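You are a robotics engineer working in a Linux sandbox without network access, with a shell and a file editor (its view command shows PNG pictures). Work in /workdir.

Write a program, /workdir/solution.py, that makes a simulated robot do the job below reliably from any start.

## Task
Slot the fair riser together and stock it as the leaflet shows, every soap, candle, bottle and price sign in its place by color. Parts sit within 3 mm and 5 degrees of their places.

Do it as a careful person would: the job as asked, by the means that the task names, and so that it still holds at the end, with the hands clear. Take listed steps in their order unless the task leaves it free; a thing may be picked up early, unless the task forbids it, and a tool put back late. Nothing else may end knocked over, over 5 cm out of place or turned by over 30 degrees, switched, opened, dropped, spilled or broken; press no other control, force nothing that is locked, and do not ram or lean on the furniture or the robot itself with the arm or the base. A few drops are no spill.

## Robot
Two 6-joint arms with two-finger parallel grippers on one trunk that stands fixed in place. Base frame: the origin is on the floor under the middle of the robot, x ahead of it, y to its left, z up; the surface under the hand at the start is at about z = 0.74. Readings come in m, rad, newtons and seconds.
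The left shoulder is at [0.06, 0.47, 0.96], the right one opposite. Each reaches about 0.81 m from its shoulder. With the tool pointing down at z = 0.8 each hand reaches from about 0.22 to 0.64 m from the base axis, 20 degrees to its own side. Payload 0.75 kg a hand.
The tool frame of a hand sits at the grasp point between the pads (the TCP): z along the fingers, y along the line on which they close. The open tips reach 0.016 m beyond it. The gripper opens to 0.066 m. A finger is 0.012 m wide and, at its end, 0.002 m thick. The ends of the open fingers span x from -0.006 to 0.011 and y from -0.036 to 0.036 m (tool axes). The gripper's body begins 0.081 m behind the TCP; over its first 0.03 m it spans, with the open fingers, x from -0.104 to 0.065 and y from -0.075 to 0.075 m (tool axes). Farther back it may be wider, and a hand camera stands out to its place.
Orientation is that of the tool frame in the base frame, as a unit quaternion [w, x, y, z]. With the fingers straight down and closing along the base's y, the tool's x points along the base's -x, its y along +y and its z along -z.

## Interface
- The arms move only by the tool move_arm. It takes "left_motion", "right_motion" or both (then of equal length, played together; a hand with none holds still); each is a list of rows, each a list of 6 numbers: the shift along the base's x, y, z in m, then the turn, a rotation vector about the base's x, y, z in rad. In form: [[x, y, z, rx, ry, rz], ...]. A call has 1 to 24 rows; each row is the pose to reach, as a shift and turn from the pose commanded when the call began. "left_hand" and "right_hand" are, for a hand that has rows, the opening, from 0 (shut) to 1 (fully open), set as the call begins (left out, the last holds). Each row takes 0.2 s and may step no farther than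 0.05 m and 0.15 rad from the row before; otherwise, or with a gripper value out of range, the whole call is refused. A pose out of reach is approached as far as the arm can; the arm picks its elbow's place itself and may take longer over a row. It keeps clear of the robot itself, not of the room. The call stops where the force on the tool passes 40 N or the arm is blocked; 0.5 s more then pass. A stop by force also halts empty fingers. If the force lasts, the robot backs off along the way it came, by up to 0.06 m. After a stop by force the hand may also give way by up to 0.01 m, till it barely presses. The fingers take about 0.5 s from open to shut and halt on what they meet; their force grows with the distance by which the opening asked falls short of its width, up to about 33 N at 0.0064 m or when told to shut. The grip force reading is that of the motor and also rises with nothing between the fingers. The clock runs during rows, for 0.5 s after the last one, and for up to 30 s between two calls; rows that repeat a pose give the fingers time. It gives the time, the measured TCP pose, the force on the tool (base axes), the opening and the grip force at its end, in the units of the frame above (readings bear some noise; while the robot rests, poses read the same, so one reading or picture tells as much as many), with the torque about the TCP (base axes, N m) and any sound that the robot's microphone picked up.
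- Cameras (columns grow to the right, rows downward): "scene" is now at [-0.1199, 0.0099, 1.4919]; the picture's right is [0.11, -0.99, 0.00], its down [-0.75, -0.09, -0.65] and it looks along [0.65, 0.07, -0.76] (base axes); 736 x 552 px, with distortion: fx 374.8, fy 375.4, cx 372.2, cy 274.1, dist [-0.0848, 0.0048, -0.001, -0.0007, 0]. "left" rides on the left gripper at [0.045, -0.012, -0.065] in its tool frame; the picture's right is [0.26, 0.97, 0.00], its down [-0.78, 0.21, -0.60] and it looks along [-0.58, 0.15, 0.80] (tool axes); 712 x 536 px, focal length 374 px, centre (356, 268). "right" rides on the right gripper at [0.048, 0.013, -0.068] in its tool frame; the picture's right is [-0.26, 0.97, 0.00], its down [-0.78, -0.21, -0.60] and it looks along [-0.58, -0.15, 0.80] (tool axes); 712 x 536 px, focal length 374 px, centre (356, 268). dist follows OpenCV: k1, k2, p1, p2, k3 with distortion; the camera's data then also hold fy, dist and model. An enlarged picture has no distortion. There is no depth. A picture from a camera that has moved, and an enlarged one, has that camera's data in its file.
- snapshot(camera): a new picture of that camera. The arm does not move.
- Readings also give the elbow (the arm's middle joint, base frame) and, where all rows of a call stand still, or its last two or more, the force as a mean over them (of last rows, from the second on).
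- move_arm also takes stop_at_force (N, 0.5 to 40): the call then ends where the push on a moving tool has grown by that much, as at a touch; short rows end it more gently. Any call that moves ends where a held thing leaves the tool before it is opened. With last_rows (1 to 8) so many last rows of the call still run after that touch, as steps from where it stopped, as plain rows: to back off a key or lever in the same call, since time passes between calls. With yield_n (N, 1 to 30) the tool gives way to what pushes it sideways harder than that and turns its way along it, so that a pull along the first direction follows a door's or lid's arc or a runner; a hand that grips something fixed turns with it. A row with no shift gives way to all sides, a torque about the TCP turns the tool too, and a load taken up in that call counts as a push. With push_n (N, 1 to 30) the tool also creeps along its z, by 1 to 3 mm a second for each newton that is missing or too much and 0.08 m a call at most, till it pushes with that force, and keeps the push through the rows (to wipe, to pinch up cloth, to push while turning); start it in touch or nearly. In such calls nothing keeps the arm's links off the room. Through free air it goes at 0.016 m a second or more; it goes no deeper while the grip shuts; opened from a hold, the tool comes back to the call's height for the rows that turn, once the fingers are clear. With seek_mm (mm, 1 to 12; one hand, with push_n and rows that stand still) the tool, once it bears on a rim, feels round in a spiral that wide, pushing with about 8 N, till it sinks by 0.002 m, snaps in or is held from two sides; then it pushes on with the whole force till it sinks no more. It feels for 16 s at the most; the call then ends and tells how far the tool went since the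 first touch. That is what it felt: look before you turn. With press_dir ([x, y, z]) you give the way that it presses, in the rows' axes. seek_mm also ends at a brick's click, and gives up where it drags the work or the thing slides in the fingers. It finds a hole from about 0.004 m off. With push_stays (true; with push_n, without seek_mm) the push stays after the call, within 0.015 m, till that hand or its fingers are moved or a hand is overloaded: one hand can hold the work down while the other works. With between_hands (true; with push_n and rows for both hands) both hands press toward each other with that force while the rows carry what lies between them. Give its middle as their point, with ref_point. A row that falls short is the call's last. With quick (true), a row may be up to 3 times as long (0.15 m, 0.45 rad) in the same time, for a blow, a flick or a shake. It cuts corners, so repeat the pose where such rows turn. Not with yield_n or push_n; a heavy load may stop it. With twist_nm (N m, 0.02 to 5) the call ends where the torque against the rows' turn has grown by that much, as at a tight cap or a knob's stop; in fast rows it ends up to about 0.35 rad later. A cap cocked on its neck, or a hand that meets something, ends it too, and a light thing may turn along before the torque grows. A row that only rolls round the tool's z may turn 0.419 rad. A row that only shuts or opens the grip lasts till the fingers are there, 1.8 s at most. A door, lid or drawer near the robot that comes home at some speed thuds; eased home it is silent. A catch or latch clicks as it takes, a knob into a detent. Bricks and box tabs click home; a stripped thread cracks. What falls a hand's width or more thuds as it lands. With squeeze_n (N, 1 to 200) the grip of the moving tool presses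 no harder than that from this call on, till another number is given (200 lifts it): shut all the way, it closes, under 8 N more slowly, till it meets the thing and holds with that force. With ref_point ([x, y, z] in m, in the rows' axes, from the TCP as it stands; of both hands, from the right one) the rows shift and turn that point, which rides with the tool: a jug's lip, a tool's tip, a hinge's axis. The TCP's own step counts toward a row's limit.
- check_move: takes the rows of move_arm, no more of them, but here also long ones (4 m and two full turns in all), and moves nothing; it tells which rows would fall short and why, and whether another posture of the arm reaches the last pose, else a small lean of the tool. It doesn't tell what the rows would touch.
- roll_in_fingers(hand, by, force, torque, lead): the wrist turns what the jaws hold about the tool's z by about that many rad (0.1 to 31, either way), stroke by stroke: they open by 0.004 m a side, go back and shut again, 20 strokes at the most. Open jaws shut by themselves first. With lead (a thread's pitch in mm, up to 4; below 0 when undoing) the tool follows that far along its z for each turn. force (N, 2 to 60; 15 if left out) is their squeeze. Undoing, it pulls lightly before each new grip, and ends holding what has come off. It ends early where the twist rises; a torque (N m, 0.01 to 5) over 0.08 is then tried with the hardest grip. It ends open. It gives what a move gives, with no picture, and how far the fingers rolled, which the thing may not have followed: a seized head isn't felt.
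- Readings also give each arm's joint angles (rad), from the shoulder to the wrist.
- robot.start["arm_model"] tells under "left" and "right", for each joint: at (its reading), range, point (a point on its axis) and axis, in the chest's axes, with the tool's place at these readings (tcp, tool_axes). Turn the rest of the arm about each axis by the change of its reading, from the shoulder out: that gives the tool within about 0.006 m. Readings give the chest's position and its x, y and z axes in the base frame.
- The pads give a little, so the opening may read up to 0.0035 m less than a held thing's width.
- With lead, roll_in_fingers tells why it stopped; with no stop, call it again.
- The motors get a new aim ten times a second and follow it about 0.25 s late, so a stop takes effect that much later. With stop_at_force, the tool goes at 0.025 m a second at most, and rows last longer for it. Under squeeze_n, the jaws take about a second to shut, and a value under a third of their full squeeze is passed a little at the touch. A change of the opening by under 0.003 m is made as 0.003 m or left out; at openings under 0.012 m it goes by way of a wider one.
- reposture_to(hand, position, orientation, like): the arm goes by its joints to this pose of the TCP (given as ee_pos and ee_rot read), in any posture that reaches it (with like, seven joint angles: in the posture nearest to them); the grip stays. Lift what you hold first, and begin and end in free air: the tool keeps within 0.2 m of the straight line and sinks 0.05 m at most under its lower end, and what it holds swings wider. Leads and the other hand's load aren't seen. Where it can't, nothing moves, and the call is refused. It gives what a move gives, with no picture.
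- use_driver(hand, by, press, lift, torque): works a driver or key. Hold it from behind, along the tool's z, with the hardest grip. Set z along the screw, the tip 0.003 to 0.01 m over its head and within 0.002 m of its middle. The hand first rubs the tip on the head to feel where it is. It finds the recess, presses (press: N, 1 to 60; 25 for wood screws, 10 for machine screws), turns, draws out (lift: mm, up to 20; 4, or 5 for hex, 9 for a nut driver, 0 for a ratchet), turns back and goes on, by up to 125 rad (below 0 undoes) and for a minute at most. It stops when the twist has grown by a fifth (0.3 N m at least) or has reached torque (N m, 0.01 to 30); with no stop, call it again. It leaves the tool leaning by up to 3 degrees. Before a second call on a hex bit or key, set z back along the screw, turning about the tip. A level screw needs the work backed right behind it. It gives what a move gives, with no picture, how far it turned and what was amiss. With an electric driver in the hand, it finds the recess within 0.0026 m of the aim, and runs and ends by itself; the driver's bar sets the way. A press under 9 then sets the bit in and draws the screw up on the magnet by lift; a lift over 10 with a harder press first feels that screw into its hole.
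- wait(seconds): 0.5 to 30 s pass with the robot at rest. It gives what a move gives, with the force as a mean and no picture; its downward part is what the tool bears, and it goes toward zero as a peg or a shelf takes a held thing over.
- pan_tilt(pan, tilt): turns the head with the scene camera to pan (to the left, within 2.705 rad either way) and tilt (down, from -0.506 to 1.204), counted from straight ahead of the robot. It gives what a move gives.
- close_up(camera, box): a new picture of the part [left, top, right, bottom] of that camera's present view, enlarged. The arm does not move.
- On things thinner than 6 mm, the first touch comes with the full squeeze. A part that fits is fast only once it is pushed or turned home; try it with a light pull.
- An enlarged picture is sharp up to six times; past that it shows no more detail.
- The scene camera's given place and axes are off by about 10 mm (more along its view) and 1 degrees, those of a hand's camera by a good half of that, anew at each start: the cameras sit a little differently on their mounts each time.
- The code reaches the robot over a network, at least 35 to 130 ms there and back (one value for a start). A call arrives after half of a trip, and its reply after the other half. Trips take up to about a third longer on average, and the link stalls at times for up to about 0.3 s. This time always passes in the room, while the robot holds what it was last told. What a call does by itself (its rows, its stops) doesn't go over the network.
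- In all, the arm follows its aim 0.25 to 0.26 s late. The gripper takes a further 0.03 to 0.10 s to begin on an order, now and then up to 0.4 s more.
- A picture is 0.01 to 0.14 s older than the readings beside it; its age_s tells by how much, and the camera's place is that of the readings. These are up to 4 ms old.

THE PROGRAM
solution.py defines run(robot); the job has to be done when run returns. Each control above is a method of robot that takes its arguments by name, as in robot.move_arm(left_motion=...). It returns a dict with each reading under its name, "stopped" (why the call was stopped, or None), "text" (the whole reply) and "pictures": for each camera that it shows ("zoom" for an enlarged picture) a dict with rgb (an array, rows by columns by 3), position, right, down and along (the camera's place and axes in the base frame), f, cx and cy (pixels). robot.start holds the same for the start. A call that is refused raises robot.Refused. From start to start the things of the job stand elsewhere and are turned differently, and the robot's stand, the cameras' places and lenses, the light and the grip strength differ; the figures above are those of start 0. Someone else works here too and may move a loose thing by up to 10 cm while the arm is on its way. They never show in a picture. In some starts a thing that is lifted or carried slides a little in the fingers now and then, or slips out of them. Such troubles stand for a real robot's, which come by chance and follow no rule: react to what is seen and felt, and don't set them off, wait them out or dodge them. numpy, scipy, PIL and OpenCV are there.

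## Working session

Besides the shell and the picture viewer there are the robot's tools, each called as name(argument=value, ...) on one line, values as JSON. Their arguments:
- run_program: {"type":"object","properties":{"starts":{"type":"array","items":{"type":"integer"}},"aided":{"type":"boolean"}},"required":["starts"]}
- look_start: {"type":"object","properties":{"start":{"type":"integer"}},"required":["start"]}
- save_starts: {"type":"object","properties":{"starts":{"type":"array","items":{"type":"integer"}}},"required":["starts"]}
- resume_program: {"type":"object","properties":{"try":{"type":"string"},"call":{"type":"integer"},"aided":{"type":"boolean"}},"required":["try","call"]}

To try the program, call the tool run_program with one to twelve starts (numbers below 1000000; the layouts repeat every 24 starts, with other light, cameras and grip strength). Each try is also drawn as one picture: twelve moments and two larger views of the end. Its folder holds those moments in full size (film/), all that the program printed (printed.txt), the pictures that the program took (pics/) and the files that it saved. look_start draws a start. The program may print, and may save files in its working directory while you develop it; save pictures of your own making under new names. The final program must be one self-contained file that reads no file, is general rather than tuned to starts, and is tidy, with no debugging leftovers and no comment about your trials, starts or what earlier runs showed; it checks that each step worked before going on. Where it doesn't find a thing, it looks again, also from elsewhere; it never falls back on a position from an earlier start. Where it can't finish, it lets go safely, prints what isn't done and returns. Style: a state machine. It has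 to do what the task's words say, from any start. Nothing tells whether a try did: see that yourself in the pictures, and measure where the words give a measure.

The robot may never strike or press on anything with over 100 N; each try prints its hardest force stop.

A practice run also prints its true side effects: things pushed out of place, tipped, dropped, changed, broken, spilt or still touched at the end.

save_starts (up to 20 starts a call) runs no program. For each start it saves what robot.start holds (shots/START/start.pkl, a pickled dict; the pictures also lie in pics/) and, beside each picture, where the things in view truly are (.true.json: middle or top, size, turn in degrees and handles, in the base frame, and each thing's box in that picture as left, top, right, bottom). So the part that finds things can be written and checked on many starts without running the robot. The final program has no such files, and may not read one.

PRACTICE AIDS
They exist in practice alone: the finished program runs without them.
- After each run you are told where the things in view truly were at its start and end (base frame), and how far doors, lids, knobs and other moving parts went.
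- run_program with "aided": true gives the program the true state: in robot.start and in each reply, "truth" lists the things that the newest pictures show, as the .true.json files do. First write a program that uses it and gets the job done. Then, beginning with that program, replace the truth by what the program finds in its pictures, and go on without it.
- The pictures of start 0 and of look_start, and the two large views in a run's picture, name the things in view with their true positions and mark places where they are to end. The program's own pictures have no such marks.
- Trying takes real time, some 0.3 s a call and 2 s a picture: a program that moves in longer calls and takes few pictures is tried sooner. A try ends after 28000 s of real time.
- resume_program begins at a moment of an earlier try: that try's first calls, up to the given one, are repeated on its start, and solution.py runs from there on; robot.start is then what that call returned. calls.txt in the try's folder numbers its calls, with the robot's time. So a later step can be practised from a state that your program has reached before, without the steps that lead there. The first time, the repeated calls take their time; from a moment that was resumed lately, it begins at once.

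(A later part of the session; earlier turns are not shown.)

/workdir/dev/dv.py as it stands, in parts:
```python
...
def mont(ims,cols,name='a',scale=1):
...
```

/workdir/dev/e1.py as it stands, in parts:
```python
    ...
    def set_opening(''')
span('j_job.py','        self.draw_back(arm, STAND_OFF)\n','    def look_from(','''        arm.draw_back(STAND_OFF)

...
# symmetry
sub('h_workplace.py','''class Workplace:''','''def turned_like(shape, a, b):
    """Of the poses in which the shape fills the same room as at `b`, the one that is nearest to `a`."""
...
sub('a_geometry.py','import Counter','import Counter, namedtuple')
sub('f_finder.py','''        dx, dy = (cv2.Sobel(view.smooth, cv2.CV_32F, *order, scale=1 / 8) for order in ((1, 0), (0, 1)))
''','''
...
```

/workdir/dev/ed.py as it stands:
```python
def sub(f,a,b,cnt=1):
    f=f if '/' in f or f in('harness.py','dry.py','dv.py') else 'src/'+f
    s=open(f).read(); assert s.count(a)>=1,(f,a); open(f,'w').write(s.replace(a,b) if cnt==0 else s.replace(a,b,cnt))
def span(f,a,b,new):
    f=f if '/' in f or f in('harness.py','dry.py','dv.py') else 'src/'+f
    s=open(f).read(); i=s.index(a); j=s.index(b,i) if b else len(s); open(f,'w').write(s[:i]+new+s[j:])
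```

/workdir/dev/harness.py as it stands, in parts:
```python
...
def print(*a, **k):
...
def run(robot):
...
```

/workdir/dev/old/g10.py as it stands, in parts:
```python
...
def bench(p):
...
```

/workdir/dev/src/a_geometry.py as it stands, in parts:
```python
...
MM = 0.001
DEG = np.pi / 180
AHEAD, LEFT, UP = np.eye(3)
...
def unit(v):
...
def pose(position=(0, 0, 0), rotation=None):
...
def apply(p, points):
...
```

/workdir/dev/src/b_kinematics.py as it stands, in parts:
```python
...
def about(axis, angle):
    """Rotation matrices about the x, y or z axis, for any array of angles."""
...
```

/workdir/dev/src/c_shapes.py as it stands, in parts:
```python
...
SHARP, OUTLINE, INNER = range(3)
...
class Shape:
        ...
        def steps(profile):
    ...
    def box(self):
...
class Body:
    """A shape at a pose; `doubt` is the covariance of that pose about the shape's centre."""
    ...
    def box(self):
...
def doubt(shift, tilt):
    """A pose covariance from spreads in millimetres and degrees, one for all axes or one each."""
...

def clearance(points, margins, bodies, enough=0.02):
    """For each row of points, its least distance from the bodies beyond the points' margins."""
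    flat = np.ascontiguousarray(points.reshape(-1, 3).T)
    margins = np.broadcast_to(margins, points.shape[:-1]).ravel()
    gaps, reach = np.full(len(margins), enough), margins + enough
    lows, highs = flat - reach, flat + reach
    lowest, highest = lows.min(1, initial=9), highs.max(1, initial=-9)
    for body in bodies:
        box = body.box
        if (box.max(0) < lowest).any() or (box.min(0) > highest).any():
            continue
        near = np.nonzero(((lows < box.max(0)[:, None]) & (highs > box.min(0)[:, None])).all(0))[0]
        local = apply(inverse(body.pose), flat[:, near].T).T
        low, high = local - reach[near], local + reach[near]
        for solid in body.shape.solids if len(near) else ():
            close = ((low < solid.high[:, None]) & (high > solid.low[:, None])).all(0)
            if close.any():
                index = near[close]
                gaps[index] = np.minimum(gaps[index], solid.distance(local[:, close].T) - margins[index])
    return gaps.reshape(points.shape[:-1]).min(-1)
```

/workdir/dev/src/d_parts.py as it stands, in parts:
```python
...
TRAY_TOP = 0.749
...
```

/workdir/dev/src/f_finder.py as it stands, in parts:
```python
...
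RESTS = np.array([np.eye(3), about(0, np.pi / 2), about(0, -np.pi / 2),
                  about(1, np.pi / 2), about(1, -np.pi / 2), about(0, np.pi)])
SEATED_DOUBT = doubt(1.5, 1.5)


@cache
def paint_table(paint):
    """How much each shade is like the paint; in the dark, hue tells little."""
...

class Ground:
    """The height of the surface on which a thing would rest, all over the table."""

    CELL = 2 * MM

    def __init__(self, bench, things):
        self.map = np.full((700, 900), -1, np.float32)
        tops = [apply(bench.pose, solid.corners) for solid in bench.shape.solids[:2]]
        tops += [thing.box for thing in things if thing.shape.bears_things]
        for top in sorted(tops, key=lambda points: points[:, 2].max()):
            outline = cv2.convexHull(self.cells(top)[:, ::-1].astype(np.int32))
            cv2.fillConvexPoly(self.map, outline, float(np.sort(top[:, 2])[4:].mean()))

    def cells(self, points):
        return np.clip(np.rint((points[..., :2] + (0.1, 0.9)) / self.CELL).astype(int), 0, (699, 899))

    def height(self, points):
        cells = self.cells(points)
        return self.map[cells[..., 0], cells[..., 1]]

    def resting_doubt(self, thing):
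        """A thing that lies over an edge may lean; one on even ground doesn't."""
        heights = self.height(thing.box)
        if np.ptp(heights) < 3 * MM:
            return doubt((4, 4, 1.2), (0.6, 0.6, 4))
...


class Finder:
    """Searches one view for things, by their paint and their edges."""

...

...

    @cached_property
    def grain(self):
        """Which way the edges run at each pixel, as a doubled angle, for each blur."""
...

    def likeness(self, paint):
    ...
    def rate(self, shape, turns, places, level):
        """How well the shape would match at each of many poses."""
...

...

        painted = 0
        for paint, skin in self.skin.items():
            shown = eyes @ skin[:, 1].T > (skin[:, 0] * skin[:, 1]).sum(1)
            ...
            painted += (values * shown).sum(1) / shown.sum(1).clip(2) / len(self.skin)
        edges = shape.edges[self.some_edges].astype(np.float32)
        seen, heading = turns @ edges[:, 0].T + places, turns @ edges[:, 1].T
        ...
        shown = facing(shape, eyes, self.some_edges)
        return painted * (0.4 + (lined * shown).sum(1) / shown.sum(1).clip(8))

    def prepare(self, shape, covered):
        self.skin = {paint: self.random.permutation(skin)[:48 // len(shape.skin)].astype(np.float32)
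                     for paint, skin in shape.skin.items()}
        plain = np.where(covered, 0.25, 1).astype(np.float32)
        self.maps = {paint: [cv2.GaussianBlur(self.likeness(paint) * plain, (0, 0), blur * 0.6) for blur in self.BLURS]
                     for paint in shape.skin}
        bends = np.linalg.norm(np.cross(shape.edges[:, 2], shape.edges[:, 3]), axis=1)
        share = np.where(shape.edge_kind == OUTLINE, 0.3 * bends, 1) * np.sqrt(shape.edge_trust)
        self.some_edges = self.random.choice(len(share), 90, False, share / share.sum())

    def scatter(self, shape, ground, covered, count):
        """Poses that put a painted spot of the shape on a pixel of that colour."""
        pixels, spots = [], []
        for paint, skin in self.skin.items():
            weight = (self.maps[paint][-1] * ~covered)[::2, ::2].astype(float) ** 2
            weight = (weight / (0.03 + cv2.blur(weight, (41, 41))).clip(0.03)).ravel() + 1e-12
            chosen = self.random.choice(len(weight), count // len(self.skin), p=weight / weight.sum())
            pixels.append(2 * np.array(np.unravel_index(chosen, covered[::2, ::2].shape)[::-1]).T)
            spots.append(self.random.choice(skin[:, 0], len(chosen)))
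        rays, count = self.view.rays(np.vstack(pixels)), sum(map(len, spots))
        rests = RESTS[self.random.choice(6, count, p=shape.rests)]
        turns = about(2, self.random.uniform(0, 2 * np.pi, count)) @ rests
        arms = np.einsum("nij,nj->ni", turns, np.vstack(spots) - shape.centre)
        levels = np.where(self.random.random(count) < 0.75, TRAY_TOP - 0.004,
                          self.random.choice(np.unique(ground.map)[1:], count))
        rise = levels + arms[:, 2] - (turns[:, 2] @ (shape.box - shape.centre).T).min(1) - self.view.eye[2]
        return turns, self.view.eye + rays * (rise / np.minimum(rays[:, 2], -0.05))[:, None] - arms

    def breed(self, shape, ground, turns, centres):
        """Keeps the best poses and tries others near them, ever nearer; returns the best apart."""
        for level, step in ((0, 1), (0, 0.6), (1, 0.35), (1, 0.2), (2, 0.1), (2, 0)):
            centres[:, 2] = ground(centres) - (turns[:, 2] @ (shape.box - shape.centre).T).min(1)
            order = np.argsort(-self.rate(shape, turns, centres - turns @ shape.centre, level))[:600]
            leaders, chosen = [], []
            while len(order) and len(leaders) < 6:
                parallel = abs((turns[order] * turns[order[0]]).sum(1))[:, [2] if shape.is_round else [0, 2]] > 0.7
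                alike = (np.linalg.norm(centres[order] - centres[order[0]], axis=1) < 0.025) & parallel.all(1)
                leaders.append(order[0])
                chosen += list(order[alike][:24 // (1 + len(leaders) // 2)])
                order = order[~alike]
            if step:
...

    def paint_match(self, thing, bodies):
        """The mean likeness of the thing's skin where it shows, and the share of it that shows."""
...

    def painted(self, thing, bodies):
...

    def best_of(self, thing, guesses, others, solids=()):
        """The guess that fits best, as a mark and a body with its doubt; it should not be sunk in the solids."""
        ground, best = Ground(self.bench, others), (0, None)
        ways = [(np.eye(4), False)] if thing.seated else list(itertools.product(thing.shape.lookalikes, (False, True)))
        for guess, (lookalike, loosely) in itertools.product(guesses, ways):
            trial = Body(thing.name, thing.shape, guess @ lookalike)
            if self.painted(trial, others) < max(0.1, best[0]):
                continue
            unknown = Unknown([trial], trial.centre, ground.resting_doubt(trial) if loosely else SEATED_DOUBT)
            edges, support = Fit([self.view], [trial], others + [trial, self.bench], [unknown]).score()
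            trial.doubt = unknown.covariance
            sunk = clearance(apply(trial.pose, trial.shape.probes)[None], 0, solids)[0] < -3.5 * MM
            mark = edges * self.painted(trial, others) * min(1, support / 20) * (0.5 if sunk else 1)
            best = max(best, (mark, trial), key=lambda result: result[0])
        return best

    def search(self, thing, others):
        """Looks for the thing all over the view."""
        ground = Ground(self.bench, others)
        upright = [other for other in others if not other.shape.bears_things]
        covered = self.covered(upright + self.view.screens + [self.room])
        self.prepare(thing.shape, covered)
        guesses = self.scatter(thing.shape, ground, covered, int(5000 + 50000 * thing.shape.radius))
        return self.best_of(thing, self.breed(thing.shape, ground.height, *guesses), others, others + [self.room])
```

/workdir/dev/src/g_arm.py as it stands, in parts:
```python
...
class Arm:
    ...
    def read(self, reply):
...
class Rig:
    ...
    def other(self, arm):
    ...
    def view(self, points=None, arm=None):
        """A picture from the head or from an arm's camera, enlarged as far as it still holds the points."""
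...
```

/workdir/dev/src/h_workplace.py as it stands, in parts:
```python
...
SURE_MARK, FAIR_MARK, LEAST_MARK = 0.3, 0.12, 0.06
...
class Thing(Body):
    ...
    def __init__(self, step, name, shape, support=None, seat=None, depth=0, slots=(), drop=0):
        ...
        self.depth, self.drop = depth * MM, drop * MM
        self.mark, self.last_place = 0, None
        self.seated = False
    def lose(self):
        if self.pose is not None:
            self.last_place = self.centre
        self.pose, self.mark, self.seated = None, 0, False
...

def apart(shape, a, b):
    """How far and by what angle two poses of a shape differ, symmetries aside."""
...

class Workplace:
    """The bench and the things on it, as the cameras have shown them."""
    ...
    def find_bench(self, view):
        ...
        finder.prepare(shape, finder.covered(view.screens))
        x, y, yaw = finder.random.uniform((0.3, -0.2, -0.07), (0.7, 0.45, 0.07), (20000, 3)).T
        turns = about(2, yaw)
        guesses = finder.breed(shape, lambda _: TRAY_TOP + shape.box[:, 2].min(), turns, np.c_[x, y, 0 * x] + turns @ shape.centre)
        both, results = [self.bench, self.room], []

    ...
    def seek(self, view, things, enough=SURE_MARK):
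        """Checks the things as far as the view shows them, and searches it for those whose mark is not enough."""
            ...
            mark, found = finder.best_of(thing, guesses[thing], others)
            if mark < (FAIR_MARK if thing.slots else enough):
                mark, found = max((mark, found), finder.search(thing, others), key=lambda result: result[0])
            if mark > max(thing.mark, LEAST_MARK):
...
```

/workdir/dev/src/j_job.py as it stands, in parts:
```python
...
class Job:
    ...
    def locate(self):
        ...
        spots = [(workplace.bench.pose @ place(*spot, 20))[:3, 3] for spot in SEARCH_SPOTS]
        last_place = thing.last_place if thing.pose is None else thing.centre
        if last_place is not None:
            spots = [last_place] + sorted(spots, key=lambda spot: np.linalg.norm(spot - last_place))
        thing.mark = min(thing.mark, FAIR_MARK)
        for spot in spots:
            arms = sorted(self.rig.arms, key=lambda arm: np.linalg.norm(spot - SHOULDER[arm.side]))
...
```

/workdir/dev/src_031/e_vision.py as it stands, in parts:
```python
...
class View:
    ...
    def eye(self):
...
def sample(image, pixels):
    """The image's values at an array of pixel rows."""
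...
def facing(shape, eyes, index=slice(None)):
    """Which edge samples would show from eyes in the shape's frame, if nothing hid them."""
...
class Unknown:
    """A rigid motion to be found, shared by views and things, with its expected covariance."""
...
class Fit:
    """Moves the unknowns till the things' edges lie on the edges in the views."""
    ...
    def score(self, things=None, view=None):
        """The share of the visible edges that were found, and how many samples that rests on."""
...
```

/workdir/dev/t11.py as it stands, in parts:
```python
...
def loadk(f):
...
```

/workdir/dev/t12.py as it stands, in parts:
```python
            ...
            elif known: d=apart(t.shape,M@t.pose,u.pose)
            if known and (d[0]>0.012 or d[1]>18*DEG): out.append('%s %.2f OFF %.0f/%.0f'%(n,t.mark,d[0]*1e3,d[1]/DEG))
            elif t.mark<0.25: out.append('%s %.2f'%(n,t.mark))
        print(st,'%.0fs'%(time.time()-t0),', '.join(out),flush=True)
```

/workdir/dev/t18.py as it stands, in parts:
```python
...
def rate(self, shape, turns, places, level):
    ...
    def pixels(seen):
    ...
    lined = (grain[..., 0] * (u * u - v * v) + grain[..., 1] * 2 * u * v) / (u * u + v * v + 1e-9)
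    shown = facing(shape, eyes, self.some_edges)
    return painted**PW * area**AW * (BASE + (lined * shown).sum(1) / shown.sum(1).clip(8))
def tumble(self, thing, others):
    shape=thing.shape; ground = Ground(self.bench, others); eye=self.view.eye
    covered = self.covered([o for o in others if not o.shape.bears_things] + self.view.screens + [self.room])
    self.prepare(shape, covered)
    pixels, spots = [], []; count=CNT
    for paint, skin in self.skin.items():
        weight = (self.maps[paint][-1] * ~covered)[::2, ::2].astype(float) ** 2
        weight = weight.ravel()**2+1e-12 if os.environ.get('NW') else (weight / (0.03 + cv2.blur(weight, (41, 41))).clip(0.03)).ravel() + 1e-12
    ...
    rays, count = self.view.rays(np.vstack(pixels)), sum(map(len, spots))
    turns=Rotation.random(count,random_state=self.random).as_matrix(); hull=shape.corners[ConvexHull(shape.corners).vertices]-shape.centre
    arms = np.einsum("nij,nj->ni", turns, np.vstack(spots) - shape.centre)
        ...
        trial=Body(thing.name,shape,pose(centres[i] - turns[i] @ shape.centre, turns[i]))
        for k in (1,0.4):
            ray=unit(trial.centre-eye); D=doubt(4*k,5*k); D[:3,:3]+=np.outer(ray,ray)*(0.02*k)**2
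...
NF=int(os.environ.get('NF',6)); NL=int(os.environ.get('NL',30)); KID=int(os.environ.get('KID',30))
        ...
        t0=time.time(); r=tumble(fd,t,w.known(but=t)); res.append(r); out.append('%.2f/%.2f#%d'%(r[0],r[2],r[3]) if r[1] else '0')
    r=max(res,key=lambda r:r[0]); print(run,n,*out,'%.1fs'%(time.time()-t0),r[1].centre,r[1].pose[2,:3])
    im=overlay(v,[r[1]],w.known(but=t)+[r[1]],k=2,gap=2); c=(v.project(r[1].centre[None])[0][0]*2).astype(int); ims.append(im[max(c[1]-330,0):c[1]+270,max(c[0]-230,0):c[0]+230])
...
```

View /workdir/v/a.png

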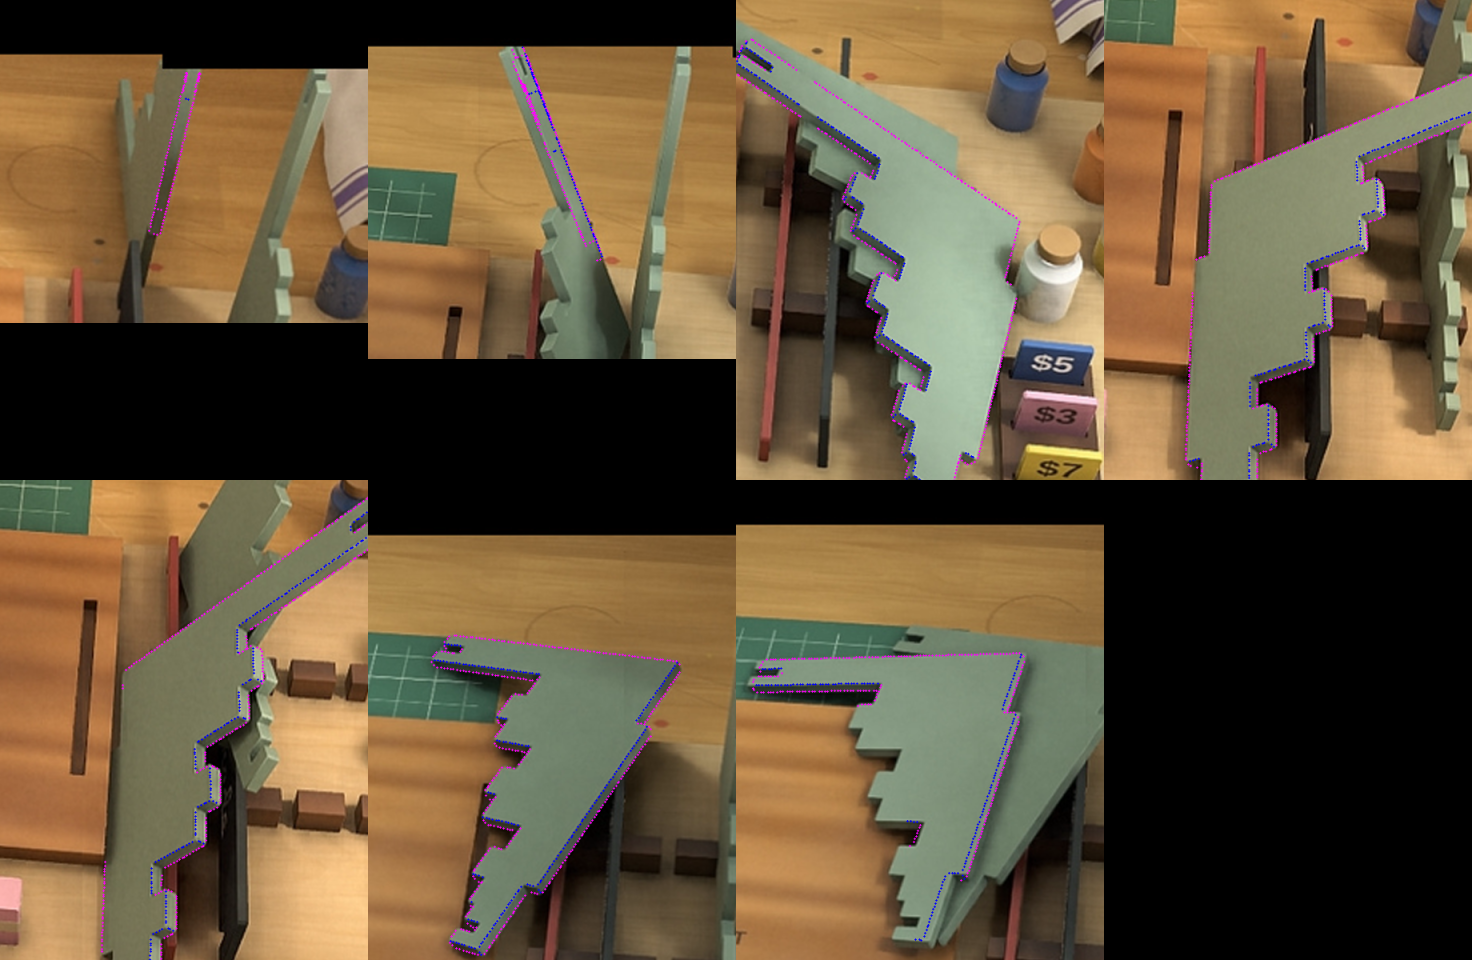

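```bash
cd /workdir/dev; python - <<'EOF'
from ed import *
sub('./t18.py',"turns=Rotation.random(count,random_state=self.random).as_matrix();","turns=Rotation.from_rotvec(self.random.standard_normal((count,3))*self.random.choice(SIG,(count,1))).as_matrix()@LAST[0];")
sub('./t18.py',"NF=int(","SIG=eval(os.environ.get('SIG','(0.3,0.6,1.2,3)')); LAST=[np.eye(3)]; CW=float(os.environ.get('CW',0)); NF=int(")
sub('./t18.py',"    shown = facing(shape, eyes, self.some_edges)\n","""    shown = facing(shape, eyes, self.some_edges)
    if CW:
        across=np.stack([-v,u],-1); across*=(8,5,3)[level]/(np.linalg.norm(across,axis=-1,keepdims=True)+1e-9); px=pixels(seen); m=self.maps[paint][level]
        lined=lined+CW*abs(sample(m,px+across)-sample(m,px-across))
""")
sub('./t18.py',"r=max(res,key=lambda r:r[0]); print(run,n,*out,'%.1fs'%(time.time()-t0),r[1].centre,r[1].pose[2,:3])","r=max(res,key=lambda r:r[0]); print(run[4:],n,*[o[2:4] for o in out],'%.1fs'%(time.time()-t0),r[1].centre,r[1].pose[2,:3])")
EOF
for c in "CW=0" "CW=1" "CW=2 BASE=0.1" "CW=1 BASE=0.1 PW=1 AW=0.5"  "CW=1 BASE=0.1 PW=1.5 AW=0.3 NL=50 KID=20"; do echo $c; env $c R=6 python t18.py 2>&1 | tail -7; done
```

```text
CW=0
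start0 40 27 28 29 24 27 24 0.4s [ 0.73 -0.17  0.85] [-0.77 -0.    0.64]
start2 42 34 34 33 32 34 37 0.5s [ 0.61 -0.03  0.86] [-0.92 -0.35  0.18]
start2 73 51 49 50 49 49 50 0.5s [ 0.42 -0.1   0.8 ] [-0.11 -0.89  0.43]
start5 40 03 13 02 63 63 63 0.5s [ 0.37 -0.06  0.8 ] [-0.03  0.79  0.61]
start5 80 23 19 28 25 42 31 0.4s [ 0.69 -0.14  0.84] [-0.84  0.26  0.47]
start9 40 55 55 55 13 20 56 0.5s [0.59 0.08 0.79] [ 0.19 -0.91 -0.36]
start9 99 45 24 11 47 18 49 0.5s [0.59 0.14 0.78] [ 0.08 -0.96 -0.25]
CW=1
start0 40 26 22 26 23 23 26 0.6s [ 0.7  -0.16  0.86] [0.27 0.01 0.96]
start2 42 31 37 55 34 37 36 0.6s [ 0.5  -0.04  0.83] [-0.32 -0.47  0.82]
start2 73 49 51 49 48 50 50 0.6s [ 0.42 -0.1   0.8 ] [-0.11 -0.89  0.43]
start5 40 16 16 12 11 63 21 0.7s [ 0.37 -0.06  0.8 ] [-0.03  0.79  0.61]
start5 80 21 40 13 28 23 32 0.6s [ 0.68 -0.13  0.85] [-0.85  0.26  0.45]
start9 40 56 55 56 09 55 56 0.7s [0.59 0.08 0.79] [ 0.19 -0.91 -0.36]
start9 99 05 44 05 12 42 04 0.6s [0.6  0.14 0.76] [ 0.1  -0.96 -0.27]
CW=2 BASE=0.1
start0 40 26 17 24 26 24 24 0.7s [ 0.66 -0.15  0.84] [-0.94  0.01  0.35]
start2 42 34 34 16 37 36 38 0.7s [ 0.63 -0.02  0.85] [-0.88 -0.35  0.33]
start2 73 51 12 50 49 50 52 0.7s [ 0.42 -0.1   0.8 ] [-0.11 -0.89  0.43]
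start5 40 15 63 08 63 63 29 0.7s [ 0.37 -0.06  0.8 ] [-0.03  0.79  0.61]
start5 80 23 44 44 26 43 29 0.6s [ 0.5  -0.08  0.83] [-0.31  0.42  0.85]
start9 40 14 56 13 56 56 55 0.6s [0.59 0.08 0.79] [ 0.19 -0.91 -0.36]
start9 99 06 15 17 13 18 16 0.6s [0.55 0.17 0.85] [-0.6  -0.73 -0.33]
CW=1 BASE=0.1 PW=1 AW=0.5
start0 40 27 25 31 25 25 18 0.6s [ 0.71 -0.16  0.85] [-0.84 -0.01  0.54]
start2 42 37 32 32 38 33 36 0.6s [ 0.57 -0.02  0.91] [-0.3   0.35 -0.89]
start2 73 52 49 48 27 49 49 0.7s [ 0.42 -0.1   0.8 ] [-0.11 -0.89  0.43]
start5 40 07 03 63 63 63 63 0.7s [ 0.37 -0.06  0.8 ] [-0.03  0.79  0.61]
start5 80 27 43 40 25 26 55 0.7s [ 0.37 -0.05  0.8 ] [0.  0.6 0.8]
start9 40 55 56 12 55 56 56 0.7s [0.59 0.08 0.79] [ 0.19 -0.91 -0.36]
start9 99 43 48 44 17 44 45 0.6s [0.61 0.14 0.76] [ 0.1  -0.96 -0.27]
CW=1 BASE=0.1 PW=1.5 AW=0.3 NL=50 KID=20
start0 40 25 28 27 32 30 23 0.6s [ 0.72 -0.17  0.85] [-0.78 -0.    0.62]
start2 42 33 40 32 36 34 32 0.6s [ 0.55 -0.04  0.87] [0.43 0.35 0.83]
start2 73 51 49 48 25 29 25 0.6s [ 0.42 -0.1   0.8 ] [-0.11 -0.89  0.44]
start5 40 21 10 63 12 63 63 0.7s [ 0.37 -0.06  0.8 ] [-0.03  0.79  0.61]
start5 80 29 26 28 42 27 26 0.6s [ 0.67 -0.13  0.84] [-0.88  0.26  0.39]
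start9 40 12 57 13 55 17 54 0.7s [0.59 0.08 0.79] [ 0.19 -0.91 -0.36]
start9 99 17 15 46 47 15 49 0.7s [0.6  0.14 0.77] [ 0.1  -0.96 -0.27]
```

```bash
cd /workdir/dev; python - <<'EOF'
from ed import *
sub('./t18.py',"    self.prepare(shape, covered)\n","""    self.prepare(shape, covered)
    self.skin = {paint: self.random.permutation(skin)[:int(os.environ.get('SK',48)) // len(shape.skin)].astype(np.float32) for paint, skin in shape.skin.items()}
    if os.environ.get('SAT'): self.maps = {paint: [cv2.GaussianBlur((self.likeness(paint)*float(os.environ['SAT'])).clip(0,1) * np.where(covered, 0.25, 1).astype(np.float32), (0, 0), blur * 0.6) for blur in self.BLURS] for paint in shape.skin}
""")
sub('./t18.py',"for k in (1,0.4):","for k in eval(os.environ.get('KS','1,0.4')):")
sub('./t18.py',"print(run[4:],n,*[o[2:4] for o in out],'%.1fs'%(time.time()-t0),r[1].centre,r[1].pose[2,:3])","print(*[o[2:4] for o in out],end=' | ')")
sub('./t18.py',"  mont(","  print('%.1fs'%(time.time()-t0)); mont(")
EOF
run(){ echo "$1: $(env $1 R=6 python t18.py 2>&1 | tail -1)"; }; (run "AW=1"; run "AW=1 SK=128 SAT=2"; run "AW=1 SK=128 SAT=2 BASE=1";run "AW=1 SK=128 SAT=2 KS=2,1,0.4" ) > a1.txt & (run "AW=1 SK=128"; run "AW=1 SK=128 SAT=2 CW=1"; run "AW=1 SK=128 SAT=2 PW=3"; run "AW=1 SK=128 SAT=2 NF=15") > a2.txt; wait; cat a1.txt a2.txt
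```

```text
AW=1: 25 28 27 27 26 31 | 32 35 36 28 26 38 | 15 49 48 52 50 19 | 63 13 63 63 63 63 | 55 26 55 31 39 25 | 56 56 55 11 13 55 | 16 49 49 47 49 41 | 0.5s
AW=1 SK=128 SAT=2: 21 26 21 25 21 29 | 31 37 55 55 37 55 | 52 48 50 48 50 51 | 63 63 63 63 63 63 | 22 45 46 14 41 28 | 56 55 56 54 56 56 | 45 41 15 23 43 53 | 0.7s
AW=1 SK=128 SAT=2 BASE=1: 28 24 25 34 21 24 | 15 55 38 40 55 35 | 49 50 50 49 50 49 | 63 29 63 63 63 63 | 55 24 30 24 55 28 | 56 55 56 56 55 56 | 45 14 42 45 43 45 | 0.7s
AW=1 SK=128 SAT=2 KS=2,1,0.4: 26 28 22 27 25 26 | 36 37 55 55 39 55 | 51 51 50 49 49 51 | 63 63 63 63 63 63 | 43 44 44 16 35 27 | 56 57 55 55 57 56 | 47 47 48 49 47 44 | 0.9s
AW=1 SK=128: 31 29 26 26 26 25 | 38 37 39 34 35 34 | 50 50 51 50 50 50 | 63 63 63 63 63 63 | 55 24 28 56 55 55 | 56 57 56 56 56 56 | 49 43 42 25 22 19 | 0.6s
AW=1 SK=128 SAT=2 CW=1: 26 23 30 23 23 23 | 54 55 35 35 38 35 | 51 51 49 51 49 52 | 63 63 63 05 63 63 | 23 31 23 27 27 29 | 55 56 55 56 55 56 | 49 45 42 43 09 44 | 0.9s
AW=1 SK=128 SAT=2 PW=3: 28 25 23 28 23 24 | 36 55 37 36 37 55 | 52 51 49 50 49 50 | 63 63 63 63 15 63 | 28 25 55 55 25 28 | 55 55 56 55 56 56 | 49 41 46 12 16 17 | 0.6s
AW=1 SK=128 SAT=2 NF=15: 20 31 27 31 29 29 | 55 55 55 55 55 55 | 52 50 50 51 50 49 | 63 63 63 63 63 63 | 55 55 55 55 55 55 | 56 55 56 55 55 56 | 44 44 49 15 20 47 | 1.1s
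```

```bash
cd /workdir/dev; python - <<'EOF'
from ed import *
span('f_finder.py','    def resting_doubt(','class Finder','''    def resting_doubt(self, thing, eye):
        """A thing that lies over an edge may lean, one on even ground doesn't, and one that leans may be anywhere."""
        if leans(thing):
            spread, ray = doubt(6, 8), unit(thing.centre - eye)
            spread[:3, :3] += np.outer(ray, ray) * 0.03 ** 2
            return spread
        if np.ptp(self.height(thing.box)) < 3 * MM:
            return doubt((4, 4, 1.2), (0.6, 0.6, 4))
        lean = min(12, 0.4 / thing.shape.radius + 2)
        return doubt(5, (lean, lean, 4))


''')
sub('f_finder.py','''class Ground:''','''def leans(thing):
    return (RESTS[np.nonzero(thing.shape.rests)][:, 2] @ thing.pose[2, :3]).max() < np.cos(4 * DEG)


class Ground:''')
span('f_finder.py','        painted = 0\n','        edges = shape.edges[self.some_edges]','''        painted = area = 0
        for paint, skin in self.skin.items():
            shown = (eyes @ skin[:, 1].T - (skin[:, 0] * skin[:, 1]).sum(1)).clip(0) / np.linalg.norm(eyes, axis=1)[:, None]
            values = sample(self.maps[paint][level], pixels(turns @ skin[:, 0].T + places))
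            painted += (values * shown).sum(1) / shown.sum(1).clip(0.5) / len(self.skin)
            area += shown.mean(1)
''')
sub('f_finder.py','        return painted * (0.4 + (lined','        return painted ** 2 * area ** self.greed * (0.4 + (lined')
span('f_finder.py','    def prepare(','    def paint_match(','''    def prepare(self, shape, covered):
        self.skin = {paint: self.random.permutation(skin)[:96 // len(shape.skin)].astype(np.float32)
                     for paint, skin in shape.skin.items()}
        plain = np.where(covered, 0.25, 1).astype(np.float32)
        self.maps = {paint: [cv2.GaussianBlur((2 * self.likeness(paint)).clip(0, 1) * plain, (0, 0), blur * 0.6)
                             for blur in self.BLURS] for paint in shape.skin}
        bends = np.linalg.norm(np.cross(shape.edges[:, 2], shape.edges[:, 3]), axis=1)
        share = np.where(shape.edge_kind == OUTLINE, 0.3 * bends, 1) * np.sqrt(shape.edge_trust)
        self.some_edges = self.random.choice(len(share), 90, False, share / share.sum())

    def scatter(self, shape, ground, covered, turns):
        """For each of the turns, a place that puts a painted spot of the shape on a pixel of that colour."""
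        pixels, spots = [], []
        for (paint, skin), some in zip(self.skin.items(), np.array_split(turns, len(self.skin))):
            weight = (self.maps[paint][-1] * ~covered)[::2, ::2].astype(float) ** 2
            weight = (weight / (0.03 + cv2.blur(weight, (41, 41))).clip(0.03)).ravel() + 1e-12
            chosen = self.random.choice(len(weight), len(some), p=weight / weight.sum())
            pixels.append(2 * np.array(np.unravel_index(chosen, covered[::2, ::2].shape)[::-1]).T)
            spots.append(self.random.choice(skin[:, 0], len(some)))
        rays, arms = self.view.rays(np.vstack(pixels)), np.einsum("nij,nj->ni", turns, np.vstack(spots) - shape.centre)
        levels = np.where(self.random.random(len(turns)) < 0.75, TRAY_TOP - 0.004,
                          self.random.choice(np.unique(ground.map)[1:], len(turns)))
        rise = levels + arms[:, 2] + shape.depth_below(turns) - self.view.eye[2]
        return self.view.eye + rays * (rise / np.minimum(rays[:, 2], -0.05))[:, None] - arms

    def breed(self, shape, ground, turns, centres, tumbling=False):
        """Keeps the best poses and tries others near them, ever nearer; returns the best apart."""
        eye, self.greed = self.view.eye, float(tumbling)
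        rounds, (families, family, children) = (TUMBLING_ROUNDS, (20, 5, 30)) if tumbling else (ROUNDS, (6, 12, 14))
        spin = np.full(3, 0.2) if tumbling else UP * 0.012 / shape.radius
        for level, step in rounds:
            heights = ground(centres).clip(TRAY_TOP - 0.01) + shape.depth_below(turns)
            centres = eye + (centres - eye) * ((heights - eye[2]) / (centres[:, 2] - eye[2]))[:, None]
            rating = self.rate(shape, turns, centres - turns @ shape.centre, level) * (ground(centres) > 0)
            order, leaders, chosen = np.argsort(-rating)[:100 * families], [], []
            while len(order) and len(leaders) < families:
                cosines = (turns[order] * turns[order[0]]).sum(1)[:, [2] if shape.is_round else [0, 2]]
                parallel = (cosines > 0.85 if tumbling else abs(cosines) > 0.7).all(1)
                alike = (np.linalg.norm(centres[order] - centres[order[0]], axis=1) < (0.04 if tumbling else 0.025)) & parallel
                leaders.append(order[0])
                chosen += list(order[alike][:family])
                order = order[~alike]
            if step:
                parents = np.repeat(chosen, children)
                noise = self.random.standard_normal((len(parents), 6)) * step * (np.arange(len(parents)) % children > 0)[:, None]
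                turns = Rotation.from_rotvec(noise[:, 3:] * spin).as_matrix() @ turns[parents]
                centres = centres[parents] + noise[:, :3] * (7 * MM + 0.05 * shape.radius) * (1, 1, 0)
        return [pose(centres[i] - turns[i] @ shape.centre, turns[i]) for i in leaders]

''')
sub('f_finder.py','SEATED_DOUBT = doubt(1.5, 1.5)\n','''SEATED_DOUBT = doubt(1.5, 1.5)
# Rounds of a search: the blur that is used, and the size of the steps.
ROUNDS = ((0, 1), (0, 0.6), (1, 0.35), (1, 0.2), (2, 0.1), (2, 0))
TUMBLING_ROUNDS = ((0, 1), (0, 1), (0, 0.8), (0, 0.6), (0, 0.4), (1, 0.3), (1, 0.2), (1, 0.15), (2, 0.1), (2, 0))
''')
span('f_finder.py','    def best_of(',None,'''    def best_of(self, thing, guesses, others, solids=()):
        """The guess that fits best, as a mark and a body with its doubt; it should not be sunk in the solids."""
        ground, best = Ground(self.bench, others), (0, None)
        ways = [(np.eye(4), False)] if thing.seated else list(itertools.product(thing.shape.lookalikes, (False, True)))
        for guess, (lookalike, loosely) in itertools.product(guesses, ways):
            trial = Body(thing.name, thing.shape, guess @ lookalike)
            if self.painted(trial, others) < max(0.1, best[0]):
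                continue
            spread = ground.resting_doubt(trial, self.view.eye) if loosely else SEATED_DOUBT
            for share in (1, 0.3, 0.05) if loosely and leans(trial) else (1,):
                unknown = Unknown([trial], trial.centre, share * spread)
                edges, support = Fit([self.view], [trial], others + [trial, self.bench], [unknown]).score()
            trial.doubt = unknown.covariance
            sunk = clearance(apply(trial.pose, trial.shape.probes)[None], 0, solids)[0] < -3.5 * MM
            mark = edges * self.painted(trial, others) * min(1, support / 20) * (0.5 if sunk else 1)
            if leans(trial) and not thing.shape.stands_alone:
                mark *= edges * abs(unit(trial.centre - self.view.eye) @ trial.pose[:3, 1]) ** 0.3
            best = max(best, (mark, trial), key=lambda result: result[0])
        return best

    def search(self, thing, others, enough):
        """Looks for the thing all over the view: resting on a side, and if it has got lost also leaning anyhow."""
        shape, ground, solids = thing.shape, Ground(self.bench, others), others + [self.room]
        covered = self.covered([other for other in others if not other.shape.bears_things] + self.view.screens + [self.room])
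        self.prepare(shape, covered)
        count = int(5000 + 50000 * shape.radius)
        turns = about(2, self.random.uniform(0, 2 * np.pi, count)) @ RESTS[self.random.choice(6, count, p=shape.rests)]
        best = self.best_of(thing, self.breed(shape, ground.height, turns, self.scatter(shape, ground, covered, turns)), others, solids)
        if best[0] < max(enough, 0.5) and thing.last_pose is not None:
            swings = self.random.standard_normal((20000, 3)) * self.random.choice((0.3, 0.6, 1.2, 3), (20000, 1))
            turns = Rotation.from_rotvec(swings).as_matrix() @ thing.last_pose[:3, :3]
            guesses = self.breed(shape, ground.height, turns, self.scatter(shape, ground, covered, turns), tumbling=True)
            best = max(best, self.best_of(thing, guesses, others, solids), key=lambda result: result[0])
        return best
''')
sub('c_shapes.py','''    @cached_property
    def probes(self):''','''    def depth_below(self, turns):
        """How far the shape reaches below its centre for each of many turns."""
        return -(turns[:, 2] @ (self.corners - self.centre).T).min(1)

    @cached_property
    def probes(self):''')
sub('h_workplace.py','self.mark, self.last_place = 0, None','self.mark, self.last_pose = 0, None')
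sub('h_workplace.py','self.last_place = self.centre','self.last_pose = self.pose')
sub('h_workplace.py','finder.search(thing, others)','finder.search(thing, others, enough)')
sub('h_workplace.py','if mark < (FAIR_MARK if thing.slots else enough):','if mark < (FAIR_MARK if thing.slots and thing.last_pose is None else enough):')
span('j_job.py','        last_place = thing.last_place','        thing.mark = min(thing.mark, FAIR_MARK)\n        for spot','''        last_pose = thing.last_pose if thing.pose is None else thing.pose
        if last_pose is not None:
            last_place = apply(last_pose, thing.shape.centre)
            spots = [last_place] + sorted(spots, key=lambda spot: np.linalg.norm(spot - last_place))
''')
EOF
cat > t19.py <<'EOF'
from dv import *
from t11 import loadk
CASES=[('034_start0',40,'left side'),('034_start2',42,'left side'),('034_start2',73,'right side'),('034_start5',40,'left side'),('034_start5',80,'right side'),('034_start9',40,'left side'),('034_start9',99,'right side')]
def fix(w,run,n):
    for t in w.things:
        if not hasattr(t,'last_pose'): t.last_pose=None if t.last_place is None else pose(t.last_place)
if sys.argv[0].endswith('t19.py'):
  rng=np.random.default_rng(0)
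  for run,n,name in CASES:
    out=[]
    for rep in range(4):
        w,v,things,k=loadk('/workdir/runs/%s/k%04d.pkl'%(run,n)); t=[x for x in w.things if x.name==name][0]; fix(w,run,n)
        v.rgb=(v.rgb+rng.normal(0,1,v.rgb.shape)*(v.rgb>0)).clip(0,255).astype(np.uint8)
        t0=time.time(); w.seek(v,[t]); out.append('%.2f %s %s'%(t.mark,(t.centre*1e3).round().astype(int),(t.pose[2,:3]*10).round().astype(int)) if t.pose is not None else 'none')
    print(run[4:],n,'%.1fs'%(time.time()-t0),*out)
EOF
python t19.py & timeout 500 python t12.py 5 1 > a1.txt; wait; cat a1.txt
```

```text
start0 40 0.5s 0.52 [ 755 -174  805] [ 0  0 10] 0.55 [ 789 -181  805] [ 0  0 10] 0.50 [ 712 -164  806] [ 0  0 10] 0.52 [ 733 -169  805] [ 0  0 10]
start2 42 2.5s 0.24 [544 -30 814] [ 0  0 10] 0.44 [500 -41 830] [-3 -5  8] 0.44 [500 -41 830] [-3 -5  8] 0.43 [500 -41 830] [-3 -5  8]
start2 73 2.9s 0.24 [424 -98 796] [-1 -9  4] 0.24 [425 -98 796] [-1 -9  4] 0.24 [424 -98 796] [-1 -9  4] 0.24 [425 -98 796] [-1 -9  4]
start5 40 3.2s 0.60 [368 -57 801] [0 8 6] 0.61 [368 -57 801] [0 8 6] 0.60 [368 -57 801] [0 8 6] 0.61 [368 -57 801] [0 8 6]
start5 80 3.1s 0.54 [371 -46 804] [0 6 8] 0.53 [371 -46 804] [0 6 8] 0.54 [371 -46 804] [0 6 8] 0.21 [ 600 -101  805] [ 0  0 10]
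start9 40 2.9s 0.53 [591  78 792] [ 2 -9 -4] 0.53 [590  78 792] [ 2 -9 -4] 0.15 [627  78 762] [ 1 -9 -3] 0.54 [590  78 792] [ 2 -9 -4]
start9 99 2.9s 0.43 [558 133 809] [  0 -10  -3] 0.28 [596 151 769] [  0 -10   0] 0.43 [559 133 808] [  0 -10  -3] 0.43 [559 133 808] [  0 -10  -3]
0 8s orbo 0.16Traceback (most recent call last):
  File "/workdir/dev/t12.py", line 12, in <module>
    w.find_bench(v); w.seek(v,w.things); out=[]; M=T.bench.pose@inverse(w.bench.pose)
    ~~~~~~~~~~~~^^^
  File "/workdir/dev/src/h_workplace.py", line 160, in find_bench
    raise Setback("the tray is not in view")
sol.Setback: the tray is not in view
```

```bash
cd /workdir/dev; python - <<'EOF'
from ed import *
sub('f_finder.py','.clip(TRAY_TOP - 0.01) + shape','.clip(0.7) + shape')
sub('f_finder.py','''            if leans(trial) and not thing.shape.stands_alone:
                mark *=''','''            if thing.slots and not thing.seated and all(apart(thing.shape, trial.pose, self.bench.pose @ slot)[0] > 15 * MM
                                                        for slot in thing.slots):
                mark *=''')
s=open('src/h_workplace.py').read(); i=s.index('def apart('); j=s.index('class Workplace:'); blk=s[i:j]; open('src/h_workplace.py','w').write(s[:i]+s[j:])
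sub('c_shapes.py','def clearance(',blk+'def clearance(')
sub('f_finder.py','''        """The guess that fits best, as a mark and a body with its doubt; it should not be sunk in the solids."""
''','''        """The guess that fits best, as a mark and a body with its doubt.

        It should not be sunk in the solids, and a plate that is out of its slot is easily mistaken if seen edge-on.
        """
''')
EOF
python t19.py & timeout 500 python t12.py 5 1 > a1.txt; wait; cat a1.txt
```

```text
start0 40 2.5s 0.08 [ 747 -171  836] [-10   0   2] 0.08 [ 762 -175  805] [ 0  0 10] 0.07 [ 752 -173  805] [ 0  0 10] 0.07 [ 731 -168  830] [-10   0   1]
start2 42 2.6s 0.19 [508 -22 814] [ 0  0 10] 0.44 [500 -41 830] [-3 -5  8] 0.44 [499 -41 830] [-3 -5  8] 0.43 [500 -41 830] [-3 -5  8]
start2 73 3.0s 0.24 [424 -98 796] [-1 -9  4] 0.30 [500 -63 817] [-8 -6  0] 0.24 [424 -98 796] [-1 -9  4] 0.24 [425 -98 796] [-1 -9  4]
start5 40 3.2s 0.60 [368 -57 801] [0 8 6] 0.62 [368 -57 801] [0 8 6] 0.60 [368 -57 801] [0 8 6] 0.60 [368 -57 801] [0 8 6]
start5 80 3.1s 0.54 [371 -46 804] [0 6 8] 0.53 [371 -46 804] [0 6 8] 0.54 [371 -46 804] [0 6 8] 0.16 [460 -47 822] [ 1  2 10]
start9 40 2.7s 0.53 [591  78 792] [ 2 -9 -4] 0.53 [590  78 792] [ 2 -9 -4] 0.15 [627  78 762] [ 1 -9 -3] 0.54 [590  78 792] [ 2 -9 -4]
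start9 99 2.6s 0.43 [559 133 808] [  0 -10  -3] 0.23 [596 142 771] [  1 -10  -3] 0.43 [559 133 808] [  0 -10  -3] 0.43 [559 133 808] [  0 -10  -3]
0 8s orbo 0.14Traceback (most recent call last):
  File "/workdir/dev/t12.py", line 12, in <module>
    w.find_bench(v); w.seek(v,w.things); out=[]; M=T.bench.pose@inverse(w.bench.pose)
    ~~~~~~~~~~~~^^^
  File "/workdir/dev/src/h_workplace.py", line 147, in find_bench
    raise Setback("the tray is not in view")
sol.Setback: the tray is not in view
```

```bash
cd /workdir/dev; python - <<'EOF'
from ed import *
sub('h_workplace.py','''        x, y, yaw = finder.random.uniform((0.3, -0.2, -0.07), (0.7, 0.45, 0.07), (20000, 3)).T
        turns = about(2, yaw)
        guesses = finder.breed(shape, lambda _: TRAY_TOP + shape.box[:, 2].min(), turns, np.c_[x, y, 0 * x] + turns @ shape.centre)
''','''        turns = about(2, finder.random.uniform(-0.07, 0.07, 20000))
        centres = finder.random.uniform((0.3, -0.2, TRAY_TOP), (0.7, 0.45, TRAY_TOP), (20000, 3)) + turns @ shape.centre
        guesses = finder.breed(shape, lambda places: np.full(len(places), TRAY_TOP + shape.box[:, 2].min()), turns, centres)
''')
sub('./t12.py',"if known and (d[0]>0.012 or d[1]>18*DEG)","if known and (d[0]>0.017 or d[1]>32*DEG)")
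sub('./t12.py',"print(st,'%.0fs'%(time.time()-t0),', '.join(out),flush=True)","print(st,', '.join(out),end=' | ',flush=True)")
EOF
timeout 550 python t12.py 6 1 > a2.txt 2>&1 & timeout 550 python t12.py 5 1 > a1.txt 2>&1; wait; cat a1.txt; echo; cat a2.txt
```

```text
0 orbo 0.15, yesi 0.55 OFF 12/97 | 1  | 2  | 3  | 4 blsi 0.46 OFF 12/96 | 5 blbo 0.10, orbo 0.16, blsi 0.52 OFF 14/85, pisi 0.49 OFF 15/93 | 6 orbo 0.16, blsi 0.49 OFF 9/95 | 7 orbo 0.24, blsi 0.38 OFF 19/95, yesi 0.48 OFF 12/93 | 8 blbo 0.07, orbo 0.17, blsi 0.53 OFF 15/94, yesi 0.46 OFF 13/95 | 9 pisi 0.49 OFF 3/93 | 10 yesi 0.47 OFF 13/94 | 11 blbo 0.13, whbo 0.17, orbo 0.18, yesi 0.50 OFF 15/87 | 13 blsi 0.39 OFF 21/94, yesi 0.42 OFF 7/94 | 14 blsi 0.48 OFF 12/85, yesi 0.50 OFF 10/87, pisi 0.60 OFF 10/87 | 22 blbo 0.07, orbo 0.15, blsi 0.48 OFF 14/95, yesi 0.39 OFF 11/85 | 25  | 28 blsi 0.44 OFF 8/96, pisi 0.54 OFF 15/88 | 31 blbo 0.23, orbo 0.21 | 33  | 36 orbo 0.20, yesi 0.45 OFF 11/93 | 39 orbo 0.14, blsi 0.51 OFF 10/95, yesi 0.52 OFF 9/95 | 40 orbo 0.18, yesi 0.43 OFF 13/87 | 41 blbo 0.16, orbo 0.16, blsi 0.55 OFF 14/95, yesi 0.47 OFF 12/87 | 42 orbo 0.14, reca 0.21, blsi 0.48 OFF 13/85 | 44 orbo 0.19 | 45 yesi 0.53 OFF 9/85 | 46 blbo 0.08, orbo 0.22, blsi 0.46 OFF 12/94, yesi 0.44 OFF 12/88 | 17 blbo 0.07, orbo 0.18, yesi 0.47 OFF 12/87 | 19 orbo 0.19, blsi 0.40 OFF 9/86, yesi 0.54 OFF 14/95, pisi 0.49 OFF 13/93 | 
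0 orbo 0.13 | 1 yesi 0.39 OFF 7/95 | 2  | 3 pisi 0.53 OFF 9/88 | 4 blsi 0.48 OFF 12/85 | 5 blbo 0.10, orbo 0.21, blsi 0.54 OFF 13/95 | 6 blbo 0.24, blsi 0.45 OFF 8/95 | 7 orbo 0.21, blsi 0.38 OFF 18/94, yesi 0.45 OFF 10/86, pisi 0.49 OFF 8/95 | 8 blbo 0.08, orbo 0.19, blsi 0.52 OFF 12/85 | 9  | 10 yesi 0.47 OFF 12/95 | 11 blbo 0.13, orbo 0.21 | 13 blsi 0.38 OFF 21/94, yesi 0.41 OFF 6/94 | 14 orbo 0.23, blsi 0.46 OFF 13/85, yesi 0.54 OFF 13/95 | 22 blbo 0.09, yesi 0.39 OFF 14/88 | 25 blsi 0.39 OFF 20/94 | 28 whbo 0.13, blsi 0.50 OFF 11/95 | 31 blbo 0.24, orbo 0.25 | 33  | 36 blsi 0.40 OFF 13/94, yesi 0.42 OFF 13/93 | 39 orbo 0.20, blsi 0.51 OFF 10/95, yesi 0.52 OFF 12/87 | 40  | 41 blbo 0.15, blsi 0.53 OFF 11/84, yesi 0.50 OFF 15/93 | 42 orbo 0.21, blsi 0.49 OFF 15/85 | 44 orbo 0.21, blsi 0.47 OFF 15/86, pisi 0.53 OFF 15/93 | 45 yesi 0.54 OFF 11/96 | 46 blbo none, orbo 0.22, blsi 0.45 OFF 14/85, yesi 0.43 OFF 11/87 | 17 blbo 0.07, orbo 0.15, blsi 0.49 OFF 12/96 | 19 orbo 0.21, blsi 0.47 OFF 13/94, yesi 0.55 OFF 14/96 | 
```

```bash
cd /workdir/dev; python - <<'EOF'
from ed import *
sub('f_finder.py','''[cv2.GaussianBlur((2 * self.likeness(paint)).clip(0, 1) * plain, (0, 0), blur * 0.6)
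                             for blur in self.BLURS] for paint in shape.skin}''','''[cv2.GaussianBlur((boost * self.likeness(paint)).clip(0, 1) * plain, (0, 0), blur * 0.6)
                             for blur in self.BLURS] for paint in shape.skin}''')
sub('f_finder.py','''        plain = np.where(covered, 0.25, 1).astype(np.float32)
''','''        plain, boost = np.where(covered, 0.25, 1).astype(np.float32), 1 if shape.stands_alone else 2
''')
span('f_finder.py','        ways = [(np.eye(4), False)]','            if self.painted(trial','''        guesses = [guess @ lookalike for guess in guesses
                   for lookalike in thing.shape.lookalikes[:1 if self.is_slotted(thing, guess) else None]]
        for guess, loosely in itertools.product(guesses, (False,) if thing.seated else (False, True)):
            trial = Body(thing.name, thing.shape, guess)
''')
span('f_finder.py','            if thing.slots and not thing.seated and all','                mark *=','''            if thing.slots and not self.is_slotted(thing, trial.pose):
''')
sub('f_finder.py','''    def best_of(''','''    def is_slotted(self, thing, guess):
        gaps = [apart(thing.shape, guess, self.bench.pose @ slot) for slot in thing.slots]
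        return thing.seated or any(shift < 15 * MM and angle < 8 * DEG for shift, angle in gaps)

    def best_of(''')
EOF
timeout 550 python t12.py 6 1 > a2.txt 2>&1 & timeout 550 python t12.py 5 1 > a1.txt 2>&1; wait; cat a1.txt; echo; cat a2.txt
```

```text
0 orbo 0.18 | /workdir/dev/src/c_shapes.py:242: RuntimeWarning: invalid value encountered in arccos
  return np.linalg.norm(apply(a, shape.centre) - apply(b, shape.centre)), np.arccos(min(cosines.max(), 1))
1  | 2  | 3  | 4  | 5 blbo 0.07 | 6  | 7  | 8 teca 0.49 OFF 17/19 | 9  | 10  | 11 blbo 0.18 | 13  | 14 whbo 0.10, orbo 0.25 | 22 blbo 0.12, orbo 0.14, reca none | 25  | 28  | 31  | 33  | 36  | 39  | 40 whbo 0.21, orbo 0.25 | 41  | 42  | 44  | 45  | 46 blbo 0.14, orbo 0.22, reca none | 17 blbo 0.08 | 19 whbo 0.19 | 
/workdir/dev/src/c_shapes.py:242: RuntimeWarning: invalid value encountered in arccos
  return np.linalg.norm(apply(a, shape.centre) - apply(b, shape.centre)), np.arccos(min(cosines.max(), 1))
0  | 1  | 2 teca 0.56 OFF 19/22 | 3  | 4 puso 0.50 OFF 15/68 | 5 blbo 0.11 | 6 whbo 0.20 | 7  | 8 blbo 0.23, whbo 0.19 | 9  | 10 piso 0.41 OFF 11/78 | 11 blbo 0.19, whbo 0.14 | 13  | 14 whbo 0.17, orbo 0.19 | 22 blbo 0.08, orbo 0.18 | 25  | 28 whbo 0.16 | 31  | 33  | 36  | 39  | 40 whbo 0.17, orbo 0.24 | 41 blbo 0.17 | 42 reca 0.22 | 44  | 45  | 46 blbo none, orbo 0.17 | 17 blbo 0.10 | 19 whbo 0.18 | 
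```

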